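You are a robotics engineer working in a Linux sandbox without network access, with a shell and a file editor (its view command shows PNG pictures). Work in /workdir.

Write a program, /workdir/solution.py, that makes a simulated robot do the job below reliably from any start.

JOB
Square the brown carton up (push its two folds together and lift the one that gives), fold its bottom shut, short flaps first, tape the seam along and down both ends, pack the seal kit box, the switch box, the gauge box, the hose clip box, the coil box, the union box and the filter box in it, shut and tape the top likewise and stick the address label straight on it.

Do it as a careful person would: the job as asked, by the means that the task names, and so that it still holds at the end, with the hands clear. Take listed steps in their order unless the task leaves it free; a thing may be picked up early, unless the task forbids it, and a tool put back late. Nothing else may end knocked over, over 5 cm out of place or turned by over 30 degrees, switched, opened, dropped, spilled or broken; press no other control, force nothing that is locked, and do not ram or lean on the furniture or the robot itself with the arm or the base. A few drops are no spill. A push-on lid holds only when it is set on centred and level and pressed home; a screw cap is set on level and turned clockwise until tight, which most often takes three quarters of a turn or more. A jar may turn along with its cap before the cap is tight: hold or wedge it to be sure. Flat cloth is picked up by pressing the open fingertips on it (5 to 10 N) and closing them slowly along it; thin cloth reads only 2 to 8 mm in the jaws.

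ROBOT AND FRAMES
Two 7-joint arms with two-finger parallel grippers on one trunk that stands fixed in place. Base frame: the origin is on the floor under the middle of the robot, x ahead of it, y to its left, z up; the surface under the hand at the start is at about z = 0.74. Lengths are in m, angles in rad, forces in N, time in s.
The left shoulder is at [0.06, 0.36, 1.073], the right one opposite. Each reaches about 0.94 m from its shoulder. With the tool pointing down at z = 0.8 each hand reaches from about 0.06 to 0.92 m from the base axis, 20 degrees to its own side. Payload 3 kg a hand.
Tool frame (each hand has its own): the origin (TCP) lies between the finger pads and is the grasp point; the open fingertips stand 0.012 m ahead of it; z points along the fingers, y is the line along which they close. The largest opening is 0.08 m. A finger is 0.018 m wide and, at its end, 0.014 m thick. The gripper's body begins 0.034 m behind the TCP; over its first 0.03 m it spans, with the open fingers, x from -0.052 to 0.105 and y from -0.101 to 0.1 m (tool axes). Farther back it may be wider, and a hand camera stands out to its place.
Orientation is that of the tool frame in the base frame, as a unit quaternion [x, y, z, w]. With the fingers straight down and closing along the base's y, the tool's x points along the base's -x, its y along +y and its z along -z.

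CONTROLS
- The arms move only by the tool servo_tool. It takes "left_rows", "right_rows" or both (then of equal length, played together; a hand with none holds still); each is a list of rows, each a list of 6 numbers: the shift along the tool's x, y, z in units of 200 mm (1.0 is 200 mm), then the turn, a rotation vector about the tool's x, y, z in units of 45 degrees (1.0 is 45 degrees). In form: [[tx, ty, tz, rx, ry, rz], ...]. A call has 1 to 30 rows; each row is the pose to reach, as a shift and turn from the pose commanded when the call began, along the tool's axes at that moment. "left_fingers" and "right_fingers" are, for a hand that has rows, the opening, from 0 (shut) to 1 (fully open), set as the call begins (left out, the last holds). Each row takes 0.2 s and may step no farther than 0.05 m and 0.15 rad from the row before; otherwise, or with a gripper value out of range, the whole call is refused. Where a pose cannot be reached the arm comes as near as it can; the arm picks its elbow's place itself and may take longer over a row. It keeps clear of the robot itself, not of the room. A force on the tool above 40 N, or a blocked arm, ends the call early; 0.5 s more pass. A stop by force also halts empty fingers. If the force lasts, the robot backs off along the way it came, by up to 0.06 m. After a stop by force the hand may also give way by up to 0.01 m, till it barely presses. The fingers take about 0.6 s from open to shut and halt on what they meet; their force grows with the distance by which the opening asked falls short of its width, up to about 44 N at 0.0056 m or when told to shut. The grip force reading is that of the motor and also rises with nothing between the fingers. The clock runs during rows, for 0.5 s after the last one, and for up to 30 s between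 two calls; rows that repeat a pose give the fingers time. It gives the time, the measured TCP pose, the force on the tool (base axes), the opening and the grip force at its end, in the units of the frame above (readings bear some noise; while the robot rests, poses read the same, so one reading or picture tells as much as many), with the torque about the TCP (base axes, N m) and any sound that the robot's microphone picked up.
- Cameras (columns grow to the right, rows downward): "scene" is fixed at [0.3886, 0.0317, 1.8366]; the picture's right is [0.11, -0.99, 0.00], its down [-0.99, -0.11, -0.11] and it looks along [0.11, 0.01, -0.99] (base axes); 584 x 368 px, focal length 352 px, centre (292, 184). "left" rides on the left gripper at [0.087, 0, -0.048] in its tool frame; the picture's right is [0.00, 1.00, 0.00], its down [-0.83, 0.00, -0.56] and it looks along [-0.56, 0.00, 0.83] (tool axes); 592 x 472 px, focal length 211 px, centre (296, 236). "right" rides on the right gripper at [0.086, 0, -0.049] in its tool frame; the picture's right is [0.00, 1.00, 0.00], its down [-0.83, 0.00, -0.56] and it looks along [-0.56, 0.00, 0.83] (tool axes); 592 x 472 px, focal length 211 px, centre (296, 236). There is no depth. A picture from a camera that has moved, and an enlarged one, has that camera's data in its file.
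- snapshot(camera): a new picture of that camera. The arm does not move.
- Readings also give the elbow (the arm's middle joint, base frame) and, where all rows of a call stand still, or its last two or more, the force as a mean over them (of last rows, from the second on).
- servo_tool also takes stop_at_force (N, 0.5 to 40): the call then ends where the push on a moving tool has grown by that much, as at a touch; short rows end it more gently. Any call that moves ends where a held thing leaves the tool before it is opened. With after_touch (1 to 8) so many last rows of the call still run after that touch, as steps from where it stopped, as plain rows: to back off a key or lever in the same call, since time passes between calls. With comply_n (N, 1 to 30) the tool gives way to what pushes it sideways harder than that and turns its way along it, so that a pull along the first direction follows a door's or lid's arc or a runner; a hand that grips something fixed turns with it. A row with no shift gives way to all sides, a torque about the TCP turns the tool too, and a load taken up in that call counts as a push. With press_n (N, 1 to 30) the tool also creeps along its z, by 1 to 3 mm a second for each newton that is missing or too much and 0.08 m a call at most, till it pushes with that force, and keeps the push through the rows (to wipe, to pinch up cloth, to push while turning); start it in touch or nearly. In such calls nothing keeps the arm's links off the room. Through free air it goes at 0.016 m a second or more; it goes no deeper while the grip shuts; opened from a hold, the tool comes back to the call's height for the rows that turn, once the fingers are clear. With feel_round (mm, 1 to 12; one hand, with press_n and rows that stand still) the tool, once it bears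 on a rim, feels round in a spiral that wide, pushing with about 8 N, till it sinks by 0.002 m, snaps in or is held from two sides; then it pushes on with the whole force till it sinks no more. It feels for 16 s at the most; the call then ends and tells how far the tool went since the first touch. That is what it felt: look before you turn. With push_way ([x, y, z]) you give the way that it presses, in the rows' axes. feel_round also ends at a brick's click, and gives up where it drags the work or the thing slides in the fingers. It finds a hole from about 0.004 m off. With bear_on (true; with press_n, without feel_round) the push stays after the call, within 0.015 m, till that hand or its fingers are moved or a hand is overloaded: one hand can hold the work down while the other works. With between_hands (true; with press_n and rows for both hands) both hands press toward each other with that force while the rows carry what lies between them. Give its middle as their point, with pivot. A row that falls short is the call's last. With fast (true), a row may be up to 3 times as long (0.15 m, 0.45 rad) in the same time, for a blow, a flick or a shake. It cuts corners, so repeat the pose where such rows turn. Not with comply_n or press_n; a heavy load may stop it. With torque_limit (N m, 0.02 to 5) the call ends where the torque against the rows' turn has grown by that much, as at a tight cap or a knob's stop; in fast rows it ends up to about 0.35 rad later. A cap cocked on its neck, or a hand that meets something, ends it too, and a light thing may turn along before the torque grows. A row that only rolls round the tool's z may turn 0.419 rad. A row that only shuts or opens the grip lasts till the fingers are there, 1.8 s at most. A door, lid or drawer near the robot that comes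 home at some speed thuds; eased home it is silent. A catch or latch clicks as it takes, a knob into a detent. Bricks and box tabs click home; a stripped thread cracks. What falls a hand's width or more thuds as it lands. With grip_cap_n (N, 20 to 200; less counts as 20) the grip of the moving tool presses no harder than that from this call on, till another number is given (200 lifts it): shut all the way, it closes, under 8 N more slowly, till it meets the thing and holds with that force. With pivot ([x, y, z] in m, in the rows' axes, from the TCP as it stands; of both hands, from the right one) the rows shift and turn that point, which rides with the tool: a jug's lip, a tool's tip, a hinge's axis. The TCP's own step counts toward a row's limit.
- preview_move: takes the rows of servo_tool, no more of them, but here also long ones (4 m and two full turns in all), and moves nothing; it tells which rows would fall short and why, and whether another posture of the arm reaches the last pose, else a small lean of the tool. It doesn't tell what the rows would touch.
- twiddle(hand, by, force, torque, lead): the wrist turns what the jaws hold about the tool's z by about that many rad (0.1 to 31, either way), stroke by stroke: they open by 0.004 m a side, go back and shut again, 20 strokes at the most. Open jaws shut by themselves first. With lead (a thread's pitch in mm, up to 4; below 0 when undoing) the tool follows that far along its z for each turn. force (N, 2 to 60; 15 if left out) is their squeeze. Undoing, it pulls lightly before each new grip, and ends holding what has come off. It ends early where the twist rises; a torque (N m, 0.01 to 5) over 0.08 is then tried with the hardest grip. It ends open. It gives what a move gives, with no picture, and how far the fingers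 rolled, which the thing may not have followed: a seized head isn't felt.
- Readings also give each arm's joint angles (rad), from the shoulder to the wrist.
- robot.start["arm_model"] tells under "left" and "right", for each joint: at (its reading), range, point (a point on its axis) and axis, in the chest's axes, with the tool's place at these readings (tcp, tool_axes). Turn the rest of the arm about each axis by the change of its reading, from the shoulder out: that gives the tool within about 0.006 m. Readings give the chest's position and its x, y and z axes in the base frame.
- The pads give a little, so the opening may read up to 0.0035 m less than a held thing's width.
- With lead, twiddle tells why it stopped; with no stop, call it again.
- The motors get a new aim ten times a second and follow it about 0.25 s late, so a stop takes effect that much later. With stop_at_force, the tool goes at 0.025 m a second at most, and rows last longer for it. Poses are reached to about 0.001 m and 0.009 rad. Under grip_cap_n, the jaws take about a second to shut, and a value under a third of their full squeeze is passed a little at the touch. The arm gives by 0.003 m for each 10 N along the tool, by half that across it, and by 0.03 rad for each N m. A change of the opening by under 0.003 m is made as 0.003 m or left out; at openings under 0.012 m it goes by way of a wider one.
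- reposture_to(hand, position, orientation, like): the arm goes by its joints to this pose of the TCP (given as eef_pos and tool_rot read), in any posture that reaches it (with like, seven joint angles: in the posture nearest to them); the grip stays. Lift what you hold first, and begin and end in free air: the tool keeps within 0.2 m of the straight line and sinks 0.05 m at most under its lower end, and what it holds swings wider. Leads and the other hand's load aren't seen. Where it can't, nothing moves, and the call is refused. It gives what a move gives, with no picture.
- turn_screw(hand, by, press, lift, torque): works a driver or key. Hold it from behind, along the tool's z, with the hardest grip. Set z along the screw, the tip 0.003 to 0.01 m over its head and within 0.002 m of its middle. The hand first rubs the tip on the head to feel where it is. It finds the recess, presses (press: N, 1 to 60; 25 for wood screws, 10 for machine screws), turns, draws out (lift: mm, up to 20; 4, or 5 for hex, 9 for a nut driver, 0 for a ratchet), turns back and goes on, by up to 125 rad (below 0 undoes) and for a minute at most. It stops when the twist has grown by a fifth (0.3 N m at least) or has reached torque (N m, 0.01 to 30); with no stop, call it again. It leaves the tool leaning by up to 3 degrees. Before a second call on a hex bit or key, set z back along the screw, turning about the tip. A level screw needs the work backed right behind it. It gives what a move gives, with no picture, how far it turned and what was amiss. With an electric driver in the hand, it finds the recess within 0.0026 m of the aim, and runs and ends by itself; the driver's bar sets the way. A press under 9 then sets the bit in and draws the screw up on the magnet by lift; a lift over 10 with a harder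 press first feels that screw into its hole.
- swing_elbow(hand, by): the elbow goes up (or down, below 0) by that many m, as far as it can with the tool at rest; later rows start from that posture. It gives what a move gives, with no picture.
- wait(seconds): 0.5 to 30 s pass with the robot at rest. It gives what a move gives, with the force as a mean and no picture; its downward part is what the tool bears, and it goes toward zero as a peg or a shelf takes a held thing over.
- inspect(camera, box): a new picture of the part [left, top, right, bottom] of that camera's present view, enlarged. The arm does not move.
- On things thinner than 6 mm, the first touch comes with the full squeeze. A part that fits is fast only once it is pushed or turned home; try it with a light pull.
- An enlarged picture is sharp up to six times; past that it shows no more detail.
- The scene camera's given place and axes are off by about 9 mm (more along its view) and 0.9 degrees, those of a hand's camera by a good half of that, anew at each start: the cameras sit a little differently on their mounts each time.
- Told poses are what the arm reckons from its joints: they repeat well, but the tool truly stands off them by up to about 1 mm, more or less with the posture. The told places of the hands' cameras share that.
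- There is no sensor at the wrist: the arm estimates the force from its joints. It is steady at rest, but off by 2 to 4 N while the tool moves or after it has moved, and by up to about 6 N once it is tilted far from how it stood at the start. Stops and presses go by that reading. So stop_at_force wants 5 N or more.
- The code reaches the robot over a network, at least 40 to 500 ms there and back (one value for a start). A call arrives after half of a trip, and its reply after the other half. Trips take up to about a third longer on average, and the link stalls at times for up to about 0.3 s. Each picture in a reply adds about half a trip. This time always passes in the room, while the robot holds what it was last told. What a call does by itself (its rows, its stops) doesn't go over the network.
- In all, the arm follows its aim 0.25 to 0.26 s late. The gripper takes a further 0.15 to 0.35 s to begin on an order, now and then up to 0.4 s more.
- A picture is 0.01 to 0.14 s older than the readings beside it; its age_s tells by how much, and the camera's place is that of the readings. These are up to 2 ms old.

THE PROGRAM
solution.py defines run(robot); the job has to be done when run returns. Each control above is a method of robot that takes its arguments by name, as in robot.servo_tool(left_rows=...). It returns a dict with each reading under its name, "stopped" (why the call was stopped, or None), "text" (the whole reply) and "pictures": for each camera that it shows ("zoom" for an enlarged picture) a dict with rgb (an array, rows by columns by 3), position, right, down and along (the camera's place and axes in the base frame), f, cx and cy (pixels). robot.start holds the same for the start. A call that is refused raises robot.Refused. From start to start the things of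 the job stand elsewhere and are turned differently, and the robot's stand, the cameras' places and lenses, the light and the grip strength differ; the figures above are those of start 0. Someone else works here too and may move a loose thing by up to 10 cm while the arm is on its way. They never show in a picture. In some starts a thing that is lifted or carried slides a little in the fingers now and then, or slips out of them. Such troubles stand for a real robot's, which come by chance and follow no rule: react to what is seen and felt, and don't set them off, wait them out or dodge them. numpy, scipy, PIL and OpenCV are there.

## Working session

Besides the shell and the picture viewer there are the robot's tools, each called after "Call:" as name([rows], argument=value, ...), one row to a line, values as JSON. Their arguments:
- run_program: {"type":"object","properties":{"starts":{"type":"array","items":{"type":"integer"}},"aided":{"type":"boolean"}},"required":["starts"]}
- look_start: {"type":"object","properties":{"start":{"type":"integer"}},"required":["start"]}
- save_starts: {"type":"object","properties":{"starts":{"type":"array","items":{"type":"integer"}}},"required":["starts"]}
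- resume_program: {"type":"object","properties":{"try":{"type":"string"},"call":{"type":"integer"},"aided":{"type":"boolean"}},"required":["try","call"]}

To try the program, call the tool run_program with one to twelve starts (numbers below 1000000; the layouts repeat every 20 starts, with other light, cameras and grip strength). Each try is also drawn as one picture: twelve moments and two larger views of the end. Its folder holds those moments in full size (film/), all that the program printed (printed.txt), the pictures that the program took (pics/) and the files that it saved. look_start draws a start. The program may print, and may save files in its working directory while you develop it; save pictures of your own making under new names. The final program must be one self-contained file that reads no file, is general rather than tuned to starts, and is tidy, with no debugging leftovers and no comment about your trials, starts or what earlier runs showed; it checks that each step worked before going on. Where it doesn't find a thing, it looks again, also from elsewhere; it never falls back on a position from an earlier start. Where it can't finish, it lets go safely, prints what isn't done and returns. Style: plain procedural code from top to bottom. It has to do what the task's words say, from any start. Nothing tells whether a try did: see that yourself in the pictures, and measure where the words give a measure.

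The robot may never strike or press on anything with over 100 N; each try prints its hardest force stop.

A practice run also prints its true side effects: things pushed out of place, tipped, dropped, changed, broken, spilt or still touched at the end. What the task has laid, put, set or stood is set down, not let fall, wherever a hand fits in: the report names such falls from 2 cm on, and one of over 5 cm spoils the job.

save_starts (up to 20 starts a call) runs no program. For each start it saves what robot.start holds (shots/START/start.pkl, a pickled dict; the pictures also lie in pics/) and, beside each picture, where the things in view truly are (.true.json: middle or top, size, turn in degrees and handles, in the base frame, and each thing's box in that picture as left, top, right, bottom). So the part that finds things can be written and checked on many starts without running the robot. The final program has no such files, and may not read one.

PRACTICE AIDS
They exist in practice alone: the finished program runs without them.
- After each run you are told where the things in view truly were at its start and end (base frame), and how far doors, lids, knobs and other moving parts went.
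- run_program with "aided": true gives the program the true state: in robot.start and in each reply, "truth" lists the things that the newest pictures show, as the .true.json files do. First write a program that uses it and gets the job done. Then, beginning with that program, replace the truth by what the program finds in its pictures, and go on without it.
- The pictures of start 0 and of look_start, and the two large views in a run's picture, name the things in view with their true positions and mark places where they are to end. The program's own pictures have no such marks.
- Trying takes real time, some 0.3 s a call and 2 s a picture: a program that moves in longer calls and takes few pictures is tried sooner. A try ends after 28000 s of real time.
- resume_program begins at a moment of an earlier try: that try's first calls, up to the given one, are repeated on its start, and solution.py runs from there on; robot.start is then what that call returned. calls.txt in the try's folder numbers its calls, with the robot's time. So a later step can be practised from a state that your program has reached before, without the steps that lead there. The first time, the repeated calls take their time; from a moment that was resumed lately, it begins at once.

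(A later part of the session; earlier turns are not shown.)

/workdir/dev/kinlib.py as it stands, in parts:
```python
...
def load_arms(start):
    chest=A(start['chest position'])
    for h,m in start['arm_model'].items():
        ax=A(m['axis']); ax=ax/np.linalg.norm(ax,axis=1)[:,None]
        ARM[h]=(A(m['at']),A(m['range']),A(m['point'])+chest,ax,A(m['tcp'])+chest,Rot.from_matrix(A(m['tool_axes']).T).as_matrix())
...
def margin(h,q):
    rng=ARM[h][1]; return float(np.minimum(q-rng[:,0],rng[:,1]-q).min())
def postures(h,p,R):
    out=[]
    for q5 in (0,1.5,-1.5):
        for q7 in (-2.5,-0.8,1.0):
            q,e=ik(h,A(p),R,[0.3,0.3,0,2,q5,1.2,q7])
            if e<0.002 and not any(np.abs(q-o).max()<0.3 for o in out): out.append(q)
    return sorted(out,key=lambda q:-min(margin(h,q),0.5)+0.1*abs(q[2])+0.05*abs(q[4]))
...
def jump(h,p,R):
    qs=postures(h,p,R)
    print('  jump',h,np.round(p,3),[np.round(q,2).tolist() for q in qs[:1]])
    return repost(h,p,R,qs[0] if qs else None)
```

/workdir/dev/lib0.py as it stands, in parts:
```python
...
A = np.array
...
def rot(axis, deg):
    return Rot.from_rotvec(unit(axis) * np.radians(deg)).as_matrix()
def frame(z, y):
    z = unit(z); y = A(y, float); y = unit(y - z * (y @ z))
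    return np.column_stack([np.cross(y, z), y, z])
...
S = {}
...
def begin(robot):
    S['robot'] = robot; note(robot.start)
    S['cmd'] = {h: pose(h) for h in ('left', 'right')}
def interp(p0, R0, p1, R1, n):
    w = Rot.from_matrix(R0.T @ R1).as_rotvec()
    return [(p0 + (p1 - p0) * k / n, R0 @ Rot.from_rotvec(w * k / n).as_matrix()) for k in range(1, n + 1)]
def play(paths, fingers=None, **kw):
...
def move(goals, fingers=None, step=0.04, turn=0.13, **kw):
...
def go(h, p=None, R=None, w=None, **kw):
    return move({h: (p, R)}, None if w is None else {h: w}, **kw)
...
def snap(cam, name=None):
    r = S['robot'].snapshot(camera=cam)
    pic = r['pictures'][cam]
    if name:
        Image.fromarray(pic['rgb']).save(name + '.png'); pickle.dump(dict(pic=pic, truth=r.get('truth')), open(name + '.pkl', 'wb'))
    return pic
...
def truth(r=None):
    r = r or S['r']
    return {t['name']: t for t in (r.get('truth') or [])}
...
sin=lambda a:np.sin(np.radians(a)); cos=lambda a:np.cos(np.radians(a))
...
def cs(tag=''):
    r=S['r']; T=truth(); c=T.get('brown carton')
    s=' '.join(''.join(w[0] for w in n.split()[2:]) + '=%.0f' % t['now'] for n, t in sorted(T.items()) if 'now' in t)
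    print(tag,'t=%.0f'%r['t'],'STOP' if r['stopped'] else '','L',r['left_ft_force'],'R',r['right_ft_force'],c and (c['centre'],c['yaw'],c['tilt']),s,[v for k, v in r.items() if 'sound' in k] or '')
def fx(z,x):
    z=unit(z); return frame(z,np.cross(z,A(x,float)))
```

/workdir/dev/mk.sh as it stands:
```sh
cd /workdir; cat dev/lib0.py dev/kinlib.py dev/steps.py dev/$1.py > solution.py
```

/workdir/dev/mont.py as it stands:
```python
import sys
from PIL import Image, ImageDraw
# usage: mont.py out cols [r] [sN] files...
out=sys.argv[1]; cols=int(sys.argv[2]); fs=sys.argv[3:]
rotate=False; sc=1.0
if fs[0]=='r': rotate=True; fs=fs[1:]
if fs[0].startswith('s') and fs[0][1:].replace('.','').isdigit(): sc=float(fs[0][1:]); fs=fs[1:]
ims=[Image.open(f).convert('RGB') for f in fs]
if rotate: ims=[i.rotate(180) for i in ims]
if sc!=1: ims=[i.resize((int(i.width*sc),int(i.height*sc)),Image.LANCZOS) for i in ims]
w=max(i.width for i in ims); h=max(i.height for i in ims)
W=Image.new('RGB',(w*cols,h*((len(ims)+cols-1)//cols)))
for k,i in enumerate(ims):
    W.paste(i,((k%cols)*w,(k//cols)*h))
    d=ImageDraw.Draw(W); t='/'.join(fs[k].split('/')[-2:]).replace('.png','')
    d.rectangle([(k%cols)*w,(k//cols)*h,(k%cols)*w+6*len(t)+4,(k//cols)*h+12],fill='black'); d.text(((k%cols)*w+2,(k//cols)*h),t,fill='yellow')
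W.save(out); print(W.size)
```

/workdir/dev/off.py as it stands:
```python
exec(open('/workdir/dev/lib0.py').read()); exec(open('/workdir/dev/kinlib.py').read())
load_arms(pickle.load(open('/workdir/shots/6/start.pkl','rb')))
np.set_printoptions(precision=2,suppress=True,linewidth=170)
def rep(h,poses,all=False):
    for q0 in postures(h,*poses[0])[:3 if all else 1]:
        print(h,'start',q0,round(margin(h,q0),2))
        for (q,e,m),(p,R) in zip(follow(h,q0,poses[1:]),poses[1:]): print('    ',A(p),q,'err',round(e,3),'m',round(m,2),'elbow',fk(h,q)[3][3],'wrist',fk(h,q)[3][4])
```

Call:
resume_program(try="025_start15", call=58, aided=true)

```text
start 15: the program crashed; ended at 190 s after 2 calls; force stops 0; side effects: none; picture: runs/026_start15/film.png
truly, at the start (base frame, m): brown carton middle [0.56, -0.115, 0.742], turned -90.0 degrees; seal kit box middle [0.443, 0.269, 0.752], turned -68.0 degrees; brown carton inside top [0.515, -0.115, 0.828], turned -90.0 degrees; switch box middle [0.666, 0.285, 0.754], turned -169.0 degrees; gauge box middle [0.53, 0.206, 0.758], turned 104.0 degrees; hose clip box middle [0.724, 0.108, 0.755], turned -52.0 degrees; coil box middle [0.743, 0.205, 0.76], turned 144.0 degrees; union box middle [0.534, 0.112, 0.753], turned -128.0 degrees; filter box middle [0.737, 0.017, 0.759], turned 18.0 degrees; address label middle [0.79, -0.4, 0.815], turned -90.0 degrees; brown carton back wall middle [0.56, -0.285, 0.752], turned to 178.0 degrees (shut 90.0, open 0.0); brown carton back bottom flap middle [0.466, -0.285, 0.752], turned to 0.0 degrees (shut 90.0, open 0.0); brown carton back top flap middle [0.654, -0.285, 0.752], turned to 0.0 degrees (shut 90.0, open 0.0); brown carton front bottom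 flap middle [0.466, -0.115, 0.742], turned to 0.0 degrees (shut 90.0, open 0.0); brown carton left wall middle [0.56, -0.08, 0.749], turned to 2.0 degrees (shut 90.0, open 0.0); brown carton left bottom flap middle [0.47, -0.08, 0.749], turned to 0.0 degrees (shut 90.0, open 0.0)
truly, at the end (base frame, m): brown carton middle [0.467, -0.12, 0.876], turned -90.0 degrees; seal kit box middle [0.443, 0.269, 0.752], turned -68.0 degrees; brown carton inside top [0.554, -0.121, 0.921], turned -90.0 degrees; switch box middle [0.666, 0.285, 0.754], turned -169.0 degrees; union box middle [0.534, 0.112, 0.753], turned -128.0 degrees; address label middle [0.79, -0.4, 0.815], turned -90.0 degrees; brown carton left bottom flap middle [0.555, -0.04, 0.934], turned to 75.1 degrees (shut 90.0, open 0.0); brown carton right bottom flap middle [0.553, -0.2, 0.935], turned to 74.5 degrees (shut 90.0, open 0.0); brown carton left wall middle [0.555, 0.002, 0.876], turned to 90.4 degrees (shut 90.0, open 0.0); brown carton right wall middle [0.553, -0.242, 0.876], turned to 90.4 degrees (shut 90.0, open 0.0); brown carton back bottom flap middle [0.641, -0.12, 0.97], turned to 0.0 degrees (shut 90.0, open 0.0); brown carton front bottom flap middle [0.466, -0.12, 0.97], turned to -1.5 degrees (shut 90.0, open 0.0); brown carton back wall middle [0.641, -0.12, 0.876], turned to 89.6 degrees (shut 90.0, open 0.0); brown carton left top flap middle [0.555, 0.002, 0.787], turned to -0.0 degrees (shut 90.0, open 0.0); brown carton right top flap middle [0.553, -0.242, 0.787], turned to 0.0 degrees (shut 90.0, open 0.0); brown carton back top flap middle [0.641, -0.12, 0.783], turned to 0.7 degrees (shut 90.0, open 0.0)
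truly, parts that move: brown carton back wall turns from 90 (shut) to 0 (open) degrees: 178 at the start, 88.5 to 178 on the way, 89.6 at the end; brown carton back bottom flap turns from 90 (shut) to 0 (open) degrees: 0 at the start, 0 to 0 on the way, 0 at the end; brown carton back top flap turns from 90 (shut) to 0 (open) degrees: 0 at the start, 0 to 0.7 on the way, 0.7 at the end; brown carton front bottom flap turns from 90 (shut) to 0 (open) degrees: 0 at the start, -1.5 to 0.2 on the way, -1.5 at the end; brown carton left wall turns from 90 (shut) to 0 (open) degrees: 2 at the start, 2 to 91.5 on the way, 90.4 at the end; brown carton left bottom flap turns from 90 (shut) to 0 (open) degrees: 0 at the start, 0 to 124.5 on the way, 75.1 at the end; brown carton right bottom flap turns from 90 (shut) to 0 (open) degrees: 0 at the start, 0 to 123.5 on the way, 74.5 at the end; brown carton right wall turns from 90 (shut) to 0 (open) degrees: 91.5 at the start, 90.4 to 91.5 on the way, 90.4 at the end
  jump left [ 0.676 -0.1    1.074] []
Traceback (most recent call last):
  File "solution.py", line 263, in run
    p,R=longpose(C,zh,sg,0,0.068,0.02,0.02*sg); jump(h,p+[0,0,0.08],R); go(h,p,R)
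                                                ~~~~^^^^^^^^^^^^^^^^^^
  File "solution.py", line 181, in jump
    return repost(h,p,R,qs[0] if qs else None)
  File "solution.py", line 74, in repost
    r = note(S['robot'].reposture_to(hand=h, position=[float(x) for x in p], orientation=[float(x) for x in Rot.from_matrix(R).as_quat()], **kw))
             ~~~~~~~~~~~~~~~~~~~~~~~^^^^^^^^^^^^^^^^^^^^^^^^^^^^^^^^^^^^^^^^^^^^^^^^^^^^^^^^^^^^^^^^^^^^^^^^^^^^^^^^^^^^^^^^^^^^^^^^^^^^^^^^^^^^
Refused: it found no way there; nothing moved
```

```bash
cd /workdir; cat >> dev/steps.py <<'E'
def spin(C,ztip):
    def P(a,dz=0):
        Q=rot(Z,a); return A([C[0],C[1],ztip-0.012+dz])+Q@A([-0.087,0,0]),Q@frame([0,0,-1],[1,0,0])
    go('right',*P(0,0.06),w=0.04); go('right',*P(0),step=0.02); go('right',w=0); go('right')
    cs('pinched')
    play({'right':[P(a) for a in np.linspace(0,90,19)[1:]]}); cs('spun')
    go('right',w=0.04); go('right',*P(90,0.06)); cs('free')
def sidepose(C,half,zh,sg,b,s,gap=0.0,tau=45,off=0.0):
    d=A([0,-sg*sin(b),cos(b)]); n=A([0,sg*cos(b),sin(b)])
    R=fx([0,-sg*sin(tau),-cos(tau)],[-1,0,0])
    h=0.012*abs(n@R[:,2])+0.0115*abs(n@R[:,1])
    return A([C[0]+off,C[1]+sg*half,zh])+s*d+(0.0035+h+gap)*n,R
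def longs(C,zh,bs,gap=0.0):
    s=lambda b:np.interp(b,[45,90],[0.062,0.05])
    return play({h:[sidepose(C,0.0853,zh,sg,b,s(b),gap) for b in bs] for h,sg in(('left',1),('right',-1))})
L=lambda a,b,n:np.linspace(a,b,n+1)[1:]
def cpose():
    T=truth()
    for a,b in (('front wall','back wall'),('left wall','right wall'),('front bottom flap','back bottom flap')):
        if 'brown carton '+a in T and 'brown carton '+b in T: return (A(T['brown carton '+a]['centre'])+A(T['brown carton '+b]['centre']))/2
    return A(T['brown carton inside']['top'])
E
cat > dev/p12.py <<'E'
def run(robot):
    begin(robot); load_arms(robot.start)
    C=(0.5537,-0.12); zh=0.9265
    move({h:(S['cmd'][h][0]+[0,sg*0.1,0.12],None) for h,sg in(('left',1),('right',-1))})
    go('left',[0.5,0.2,1.15])
    spin(C,1.012)
    snap('scene','e0'); cs('pre'); C=cpose(); print(C)
    move({h:sidepose(C,0.0853,zh+0.06,sg,0,0.062,0.04) for h,sg in(('left',1),('right',-1))},{'left':0,'right':0})
    longs(C,zh,[0],0.03)
    longs(C,zh,[0],0.005)
    for a,b in[(-4,10),(10,20),(20,30),(30,45),(45,70),(70,85),(85,92)]:
        r=longs(C,zh,L(a,b,5)); cs(b)
        if r['stopped']: break
    snap('scene','e1'); snap('left','e2'); snap('right','e3'); cs()
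    for a,b in[(90,60),(60,10)]:
        longs(C,zh,L(a,b,8)); cs(b)
E
sh dev/mk.sh p12
```

```text
(no output)
```

Call:
resume_program(try="025_start15", call=58, aided=true)

```text
start 15: the program ran to its end; ended at 218 s after 21 calls; force stops 3, the hardest at 52 N; side effects: spares carton back bottom is still touched; spares carton front bottom is still touched; picture: runs/027_start15/film.png
truly, at the start (base frame, m): brown carton middle [0.56, -0.115, 0.742], turned -90.0 degrees; seal kit box middle [0.443, 0.269, 0.752], turned -68.0 degrees; brown carton inside top [0.515, -0.115, 0.828], turned -90.0 degrees; switch box middle [0.666, 0.285, 0.754], turned -169.0 degrees; gauge box middle [0.53, 0.206, 0.758], turned 104.0 degrees; hose clip box middle [0.724, 0.108, 0.755], turned -52.0 degrees; coil box middle [0.743, 0.205, 0.76], turned 144.0 degrees; union box middle [0.534, 0.112, 0.753], turned -128.0 degrees; filter box middle [0.737, 0.017, 0.759], turned 18.0 degrees; address label middle [0.79, -0.4, 0.815], turned -90.0 degrees; brown carton back wall middle [0.56, -0.285, 0.752], turned to 178.0 degrees (shut 90.0, open 0.0); brown carton back bottom flap middle [0.466, -0.285, 0.752], turned to 0.0 degrees (shut 90.0, open 0.0); brown carton back top flap middle [0.654, -0.285, 0.752], turned to 0.0 degrees (shut 90.0, open 0.0); brown carton front bottom flap middle [0.466, -0.115, 0.742], turned to 0.0 degrees (shut 90.0, open 0.0); brown carton left wall middle [0.56, -0.08, 0.749], turned to 2.0 degrees (shut 90.0, open 0.0); brown carton left bottom flap middle [0.47, -0.08, 0.749], turned to 0.0 degrees (shut 90.0, open 0.0)
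truly, at the end (base frame, m): brown carton middle [0.564, -0.223, 0.878], turned -2.0 degrees; hose clip box middle [0.724, 0.108, 0.755], turned -52.0 degrees; coil box middle [0.743, 0.205, 0.76], turned 144.0 degrees; filter box middle [0.737, 0.017, 0.759], turned 18.0 degrees; address label middle [0.79, -0.4, 0.815], turned -90.0 degrees; brown carton back bottom flap middle [0.569, -0.056, 0.97], turned to 9.7 degrees (shut 90.0, open 0.0); brown carton front bottom flap middle [0.564, -0.215, 0.971], turned to 9.7 degrees (shut 90.0, open 0.0); brown carton back wall middle [0.569, -0.05, 0.877], turned to 90.1 degrees (shut 90.0, open 0.0); brown carton left bottom flap middle [0.487, -0.133, 0.935], turned to 75.6 degrees (shut 90.0, open 0.0); brown carton left wall middle [0.445, -0.133, 0.877], turned to 89.9 degrees (shut 90.0, open 0.0); brown carton back top flap middle [0.569, -0.05, 0.783], turned to -1.3 degrees (shut 90.0, open 0.0); brown carton front top flap middle [0.564, -0.223, 0.785], turned to 1.2 degrees (shut 90.0, open 0.0); brown carton left top flap middle [0.445, -0.133, 0.787], turned to -0.0 degrees (shut 90.0, open 0.0); label feeder middle [0.816, -0.4, 0.777], turned -90.0 degrees; leaflet middle [0.919, -0.06, 0.873], turned -90.0 degrees; blue tape gun middle [0.579, -0.553, 0.769], turned 5.0 degrees
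truly, parts that move: brown carton back wall turns from 90 (shut) to 0 (open) degrees: 178 at the start, 89.6 to 178 on the way, 90.1 at the end; brown carton back bottom flap turns from 90 (shut) to 0 (open) degrees: 0 at the start, 0 to 9.9 on the way, 9.7 at the end; brown carton back top flap turns from 90 (shut) to 0 (open) degrees: 0 at the start, -3.2 to 0.8 on the way, -1.3 at the end; brown carton front bottom flap turns from 90 (shut) to 0 (open) degrees: 0 at the start, -1.5 to 9.9 on the way, 9.7 at the end; brown carton left wall turns from 90 (shut) to 0 (open) degrees: 2 at the start, 2 to 90.4 on the way, 89.9 at the end; brown carton left bottom flap turns from 90 (shut) to 0 (open) degrees: 0 at the start, 0 to 75.6 on the way, 75.6 at the end; brown carton right bottom flap turns from 90 (shut) to 0 (open) degrees: 74.5 at the start, 74.5 to 75.1 on the way, 75.1 at the end; brown carton right wall turns from 90 (shut) to 0 (open) degrees: 90.4 at the start, 87.7 to 90.4 on the way, 89.9 at the end
pinched t=198  L [1.3, 2.3, -2.4] R [-1.6, 0.9, 0.5] ([0.468, -0.12, 0.876], -90.0, 90) bbf=0 btf=1 bw=90 fbf=-0 ftf=1 lbf=75 ltf=-0 lw=90 rbf=74 rtf=0 rw=90 
spun t=203  L [1.1, 1.7, -1.5] R [-2.9, 0.2, 0.2] ([0.554, -0.207, 0.877], 0.0, 90) bbf=0 btf=1 bw=92 fbf=-0 ftf=1 lbf=75 ltf=-0 lw=88 rbf=74 rtf=0 rw=88 
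free t=205  L [1.4, 2.0, -1.5] R [-1.2, 1.0, -2.2] ([0.555, -0.207, 0.876], 0.0, 90) bbf=0 btf=1 bw=92 fbf=0 ftf=1 lbf=75 ltf=-0 lw=88 rbf=74 rtf=0 rw=88 
pre t=205  L [1.4, 2.0, -1.5] R [-1.2, 1.0, -2.2] ([0.555, -0.207, 0.876], 0.0, 90) bbf=0 btf=1 bw=92 fbf=0 ftf=1 lbf=75 ltf=-0 lw=88 rbf=74 rtf=0 rw=88 
[ 0.558 -0.12   0.876]
10 t=212  L [-0.2, 7.6, -1.6] R [-0.9, -7.1, -1.7] ([0.554, -0.206, 0.879], -3.0, 90) bbf=9 btf=1 bw=90 fbf=9 ftf=0 lbf=75 lw=90 rbf=75 rw=90 
20 t=213  L [-1.0, 26.8, -2.2] R [-1.0, -25.3, -1.5] ([0.557, -0.207, 0.881], -3.0, 90) bbf=10 btf=1 bw=90 fbf=10 ftf=0 lbf=75 lw=90 rbf=75 rw=90 
  off left stopped in row 5 (left hand): the force on the tool passed its limit at 42  [0.0091 0.0259 0.0014] 0.022
  off right stopped in row 5 (left hand): the force on the tool passed its limit at 42  [ 0.005  -0.0252  0.0037] 0.03
30 t=215 STOP L [0.0, 10.2, -1.9] R [-0.7, -9.8, -1.7] ([0.559, -0.208, 0.881], -4.0, 91) bbf=9 btf=1 bw=90 fbf=9 ftf=0 lbf=75 lw=90 rbf=75 rw=90 
 t=215 STOP L [0.0, 10.2, -1.9] R [-0.7, -9.8, -1.7] ([0.559, -0.208, 0.881], -4.0, 91) bbf=9 btf=1 bw=90 fbf=9 ftf=0 lbf=75 lw=90 rbf=75 rw=90 
  off left stopped in row 2 (right hand): the force on the tool passed its limit at 42 [0.0149 0.0476 0.0098] 0.033
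  off right stopped in row 2 (right hand): the force on the tool passed its limit at 42 [ 0.0069 -0.057   0.0174] 0.047
60 t=217 STOP L [0.6, 13.5, -0.8] R [-1.7, -9.1, -1.7] ([0.561, -0.212, 0.877], -3.0, 90) bbf=10 btf=-1 bw=90 fbf=10 ftf=0 lbf=76 ltf=-0 lw=90 
  off left stopped in row 3 (left hand): the force on the tool passed its limit at 52  [ 0.0103 -0.0187 -0.0086] 0.024
  off right stopped in row 3 (left hand): the force on the tool passed its limit at 52  [ 0.0097 -0.017  -0.0014] 0.065
10 t=218 STOP L [-1.8, 19.5, 1.6] R [0.2, -19.9, -2.0] ([0.564, -0.226, 0.878], -1.0, 91) bbf=10 btf=-3 bw=90 fbf=10 ftf=1 lbf=76 ltf=-0 lw=90
```

```bash
cd /workdir
cat runs/027_start15/calls.txt | tail -22 | tr '\n' ';'; echo
python - <<'E'
exec(open('/workdir/dev/off.py').read())
for h,sg in(('left',1),('right',-1)):
 for C in ([0.55,-0.12],[0.47,-0.12],[0.55,-0.22]):
  for z in (0.935,0.85):
    R=fx([0,-sg*sin(35),-cos(35)],[0,-sg,0])
    print(h,C,z,[(np.round(q,2).tolist(),round(margin(h,q),2)) for q in postures(h,A([*C,z]),R)[:2]])
E
```

```text
58 188.6 s servo_tool;59 190.2 s servo_tool;60 191.5 s servo_tool;61 194.9 s servo_tool;62 196.3 s servo_tool;63 197.7 s servo_tool;64 198.4 s servo_tool;65 202.6 s servo_tool;66 203.8 s servo_tool;67 204.8 s servo_tool;68 204.8 s snapshot;69 207.7 s servo_tool;70 209.5 s servo_tool;71 210.2 s servo_tool;72 211.8 s servo_tool;73 213.4 s servo_tool;74 214.9 s servo_tool;75 215.0 s snapshot;76 215.2 s snapshot;77 215.5 s snapshot;78 216.7 s servo_tool;79 217.7 s servo_tool;
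left [0.55, -0.12] 0.935 [([0.91, 0.47, -0.19, 1.89, 1.05, 0.61, 1.49], 0.59), ([-0.41, 1.17, 1.29, 1.89, -1.04, 0.6, -3.49], 0.16)]
left [0.55, -0.12] 0.85 [([0.85, 0.63, -0.12, 1.85, 1.2, 0.53, 1.31], 0.76), ([-0.33, 1.24, 1.12, 1.86, -1.11, 0.47, -3.5], 0.15)]
left [0.47, -0.12] 0.935 [([0.98, 0.32, -0.14, 2.11, 1.13, 0.48, 1.46], 0.62), ([-0.45, 1.04, 1.28, 2.11, -1.12, 0.47, -3.3], 0.35)]
left [0.47, -0.12] 0.85 [([0.91, 0.5, -0.05, 2.05, 1.35, 0.41, 1.21], 0.86), ([-0.31, 1.07, 1.04, 2.07, -1.21, 0.3, -3.27], 0.38)]
left [0.55, -0.22] 0.935 [([1.09, 0.67, -0.32, 1.6, 1.05, 0.66, 1.66], 0.41), ([-0.09, 1.16, 1.17, 1.61, -0.93, 0.6, -3.49], 0.15)]
left [0.55, -0.22] 0.85 [([1.03, 0.81, -0.22, 1.56, 1.16, 0.57, 1.54], 0.54), ([-0.03, 1.27, 1.06, 1.57, -0.99, 0.49, -3.51], 0.14)]
right [0.55, -0.12] 0.935 [([0.39, 0.16, -0.04, 2.3, 0.99, 0.71, 1.14], 0.73)]
right [0.55, -0.12] 0.85 [([0.4, 0.35, -0.03, 2.26, 1.18, 0.63, 0.93], 0.77)]
right [0.47, -0.12] 0.935 [([0.43, -0.03, 0.01, 2.55, 1.08, 0.63, 1.11], 0.49), ([1.87, -1.4, -1.63, 2.52, -1.26, 0.83, -3.59], 0.05)]
right [0.47, -0.12] 0.85 [([0.47, 0.21, -0.01, 2.49, 1.34, 0.56, 0.82], 0.55), ([-0.11, 0.59, 0.29, 2.11, -2.22, -0.58, -2.26], 0.0)]
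right [0.55, -0.22] 0.935 [([0.16, 0.1, -0.02, 2.36, 0.9, 0.81, 1.02], 0.67)]
right [0.55, -0.22] 0.85 [([0.19, 0.3, -0.03, 2.33, 1.07, 0.71, 0.82], 0.7)]
```

```bash
cd /workdir; cat >> dev/steps.py <<'E'
def holdpose(C,zh,dz,e=0.0,tau=35):
    return A([C[0],C[1]+e,zh+0.0136+dz]),fx([0,-sin(tau),-cos(tau)],[0,-1,0])
def close_long(C,zh):
    p,R=holdpose(C,zh,0.13,-0.02); jump('left',p,R); go('left',w=0.08)
    go('left',*holdpose(C,zh,0.045,-0.015),step=0.015); cs('A mid')
    go('left',*holdpose(C,zh,-0.004,0),step=0.005); cs('A down'); snap('left','f0')
    off=0.07
    s=lambda b:np.interp(b,[45,90],[0.062,0.05])
    B=lambda b,gap=0,dz=0:sidepose(C,0.0853,zh+dz,-1,b,s(b),gap,off=off)
    go('right',*B(0,0.05,0.06),w=0); go('right',*B(0,0.03)); go('right',*B(0,0.008))
    for a,b in[(-4,20),(20,45),(45,70),(70,91)]:
        r=play({'right':[B(x) for x in L(a,b,6)]}); cs(b)
        if r['stopped']: return
    snap('left','f1'); snap('scene','f2')
E
cat > dev/p12.py <<'E'
def run(robot):
    begin(robot); load_arms(robot.start)
    go('right',[0.55,-0.36,1.1])
    close_long((0.558,-0.12),0.9265)
E
sh dev/mk.sh p12
```

```text
(no output)
```

Call:
resume_program(try="027_start15", call=68, aided=true)

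```text
start 15: the program ran to its end; ended at 227 s after 15 calls; force stops 0; side effects: spares carton left bottom is still touched; spares carton right bottom is still touched; spares carton front bottom is still touched; spares carton back bottom is still touched; picture: runs/028_start15/film.png
truly, at the start (base frame, m): brown carton middle [0.56, -0.115, 0.742], turned -90.0 degrees; seal kit box middle [0.443, 0.269, 0.752], turned -68.0 degrees; brown carton inside top [0.515, -0.115, 0.828], turned -90.0 degrees; switch box middle [0.666, 0.285, 0.754], turned -169.0 degrees; gauge box middle [0.53, 0.206, 0.758], turned 104.0 degrees; hose clip box middle [0.724, 0.108, 0.755], turned -52.0 degrees; coil box middle [0.743, 0.205, 0.76], turned 144.0 degrees; union box middle [0.534, 0.112, 0.753], turned -128.0 degrees; filter box middle [0.737, 0.017, 0.759], turned 18.0 degrees; address label middle [0.79, -0.4, 0.815], turned -90.0 degrees; brown carton back wall middle [0.56, -0.285, 0.752], turned to 178.0 degrees (shut 90.0, open 0.0); brown carton back bottom flap middle [0.466, -0.285, 0.752], turned to 0.0 degrees (shut 90.0, open 0.0); brown carton back top flap middle [0.654, -0.285, 0.752], turned to 0.0 degrees (shut 90.0, open 0.0); brown carton front bottom flap middle [0.466, -0.115, 0.742], turned to 0.0 degrees (shut 90.0, open 0.0); brown carton left wall middle [0.56, -0.08, 0.749], turned to 2.0 degrees (shut 90.0, open 0.0); brown carton left bottom flap middle [0.47, -0.08, 0.749], turned to 0.0 degrees (shut 90.0, open 0.0)
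truly, at the end (base frame, m): brown carton middle [0.557, -0.185, 0.876], turned 0.0 degrees; brown carton inside top [0.557, -0.098, 0.92], turned 0.0 degrees; address label middle [0.79, -0.4, 0.815], turned -90.0 degrees; brown carton front bottom flap middle [0.557, -0.148, 0.949], turned to 58.2 degrees (shut 90.0, open 0.0); brown carton right bottom flap middle [0.638, -0.097, 0.922], turned to 89.3 degrees (shut 90.0, open 0.0); brown carton left bottom flap middle [0.48, -0.099, 0.923], turned to 89.2 degrees (shut 90.0, open 0.0); brown carton back wall middle [0.561, -0.012, 0.874], turned to 91.6 degrees (shut 90.0, open 0.0); brown carton left wall middle [0.437, -0.099, 0.875], turned to 88.4 degrees (shut 90.0, open 0.0); brown carton front top flap middle [0.557, -0.185, 0.783], turned to 2.1 degrees (shut 90.0, open 0.0); brown carton left top flap middle [0.437, -0.1, 0.785], turned to -0.0 degrees (shut 90.0, open 0.0); leaflet middle [0.919, -0.06, 0.873], turned -90.0 degrees; label feeder middle [0.816, -0.4, 0.777], turned -90.0 degrees; blue tape gun middle [0.579, -0.553, 0.769], turned 5.0 degrees
truly, parts that move: brown carton back wall turns from 90 (shut) to 0 (open) degrees: 178 at the start, 89.6 to 178 on the way, 91.6 at the end; brown carton back bottom flap turns from 90 (shut) to 0 (open) degrees: 0 at the start, 0 to 14.7 on the way, 12.3 at the end; brown carton back top flap turns from 90 (shut) to 0 (open) degrees: 0 at the start, 0 to 15.6 on the way, 13.8 at the end; brown carton front bottom flap turns from 90 (shut) to 0 (open) degrees: 0 at the start, -1.5 to 58.2 on the way, 58.2 at the end; brown carton left wall turns from 90 (shut) to 0 (open) degrees: 2 at the start, 2 to 90.4 on the way, 88.4 at the end; brown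 carton left bottom flap turns from 90 (shut) to 0 (open) degrees: 0 at the start, 0 to 89.5 on the way, 89.2 at the end; brown carton right bottom flap turns from 90 (shut) to 0 (open) degrees: 74.5 at the start, 74.5 to 89.3 on the way, 89.3 at the end; brown carton right wall turns from 90 (shut) to 0 (open) degrees: 90.4 at the start, 87.7 to 90.4 on the way, 88.4 at the end
  jump left [ 0.558 -0.14   1.07 ] [[0.99, 0.33, -0.31, 1.77, 0.81, 0.79, 1.78]]
A mid t=213  L [-0.3, 3.3, -1.8] R [-1.2, 0.7, -0.1] ([0.555, -0.207, 0.876], 0.0, 90) bbf=0 btf=1 bw=92 fbf=0 ftf=1 lbf=75 lw=88 rbf=74 rw=88 
A down t=216  L [-2.6, 2.1, 17.4] R [-1.0, 0.4, 0.2] ([0.555, -0.203, 0.876], 0.0, 90) bbf=1 btf=3 bw=92 fbf=0 ftf=1 lbf=88 lw=88 rbf=87 rw=88 
20 t=222  L [-2.8, 4.9, 15.1] R [0.2, -4.3, -1.5] ([0.556, -0.194, 0.879], 0.0, 91) bbf=8 btf=8 bw=92 fbf=7 ftf=1 lbf=89 lw=88 rbf=88 rw=88 
45 t=224  L [-0.4, 5.7, 9.0] R [-1.2, -6.8, 7.9] ([0.557, -0.182, 0.876], 0.0, 91) bbf=15 btf=16 bw=92 fbf=22 ftf=0 lbf=90 lw=88 rbf=89 rw=88 
70 t=225  L [-0.1, 4.0, 9.4] R [0.3, -2.4, 9.2] ([0.557, -0.183, 0.876], 0.0, 91) bbf=14 btf=15 bw=92 fbf=43 ftf=1 lbf=89 lw=88 rbf=89 rw=88 
91 t=227  L [1.2, 5.8, 9.3] R [-6.4, -1.2, 31.4] ([0.557, -0.185, 0.876], 0.0, 91) bbf=12 btf=14 bw=92 fbf=58 ftf=2 lbf=89 lw=88 rbf=89 rw=88
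```

```bash
cd /workdir; python dev/mont.py /tmp/m.png 2 runs/028_start15/f{0,1,2}.png runs/028_start15/film/11*; cat runs/028_start15/calls.txt | tail -16 | tr '\n' ';'
```

```text
(1280, 944)
68 204.8 s snapshot;69 206.2 s servo_tool;70 209.9 s reposture_to;71 211.5 s servo_tool;72 213.2 s servo_tool;73 216.0 s servo_tool;74 216.1 s snapshot;75 218.2 s servo_tool;76 219.2 s servo_tool;77 220.0 s servo_tool;78 221.8 s servo_tool;79 223.5 s servo_tool;80 225.3 s servo_tool;81 227.1 s servo_tool;82 227.2 s snapshot;83 227.4 s snapshot;
```

View /tmp/m.png

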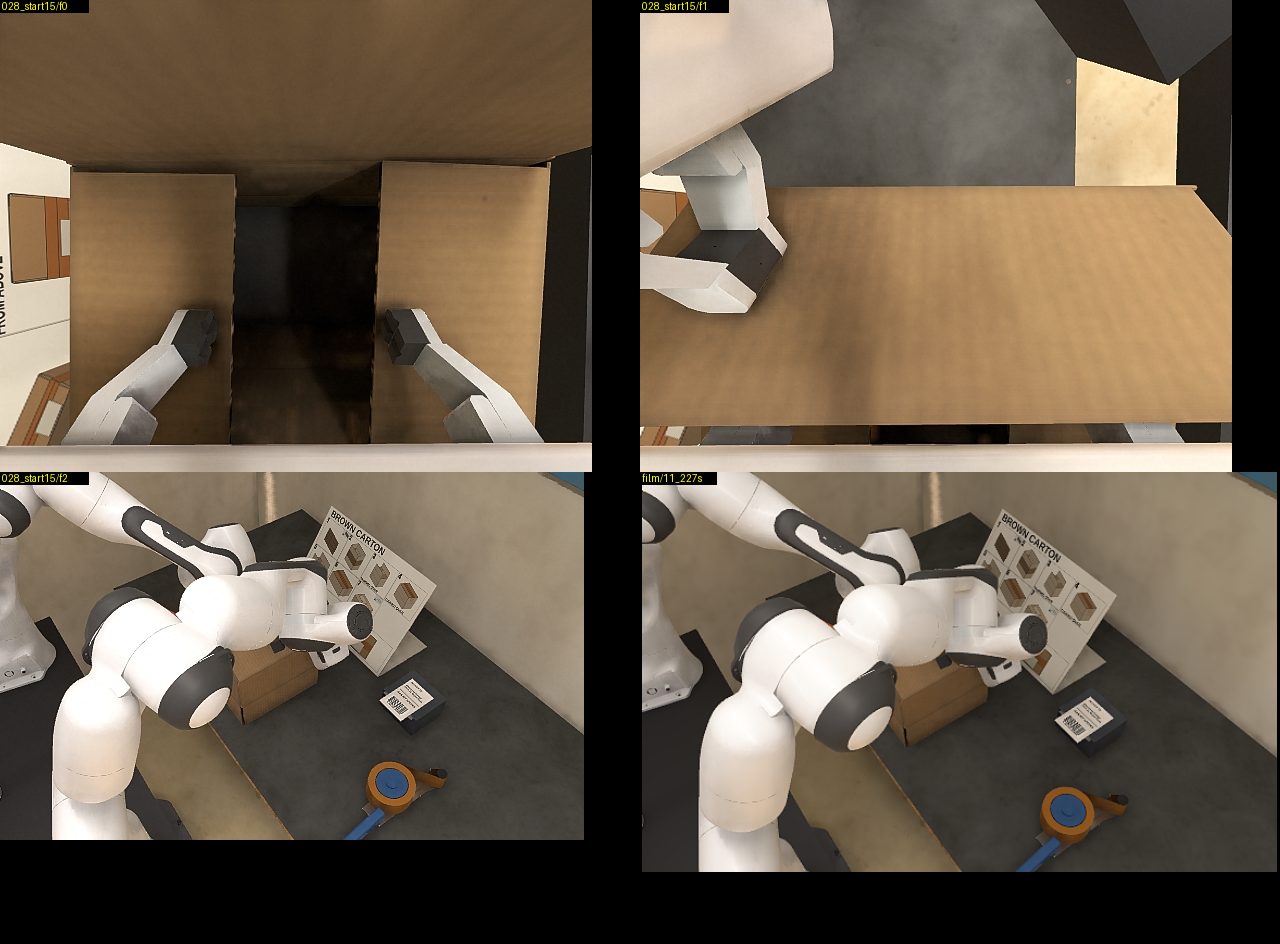

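```bash
cd /workdir; ls; ls dev runs
```

```text
dev
pics
runs
shots
solution.py
start0
tmp
dev:
grid.py
kin.py
kinlib.py
layouts.py
lib0.py
mk.sh
mont.py
off.py
p1.py
p10.py
p11.py
p12.py
p2.py
p3.py
p4.py
p5.py
p6.py
p7.py
p8.py
p9.py
steps.py
tri.py

runs:
002_start17
003_start6
004_start6
005_start6
006_start6
007_start6
008_start6
009_start15
010_start15
011_start15
012_start15
013_start15
014_start15
015_start15
016_start6
017_start6
018_start6
019_start15
020_start15
021_start15
022_start15
023_start15
024_start15
025_start15
026_start15
027_start15
028_start15
```

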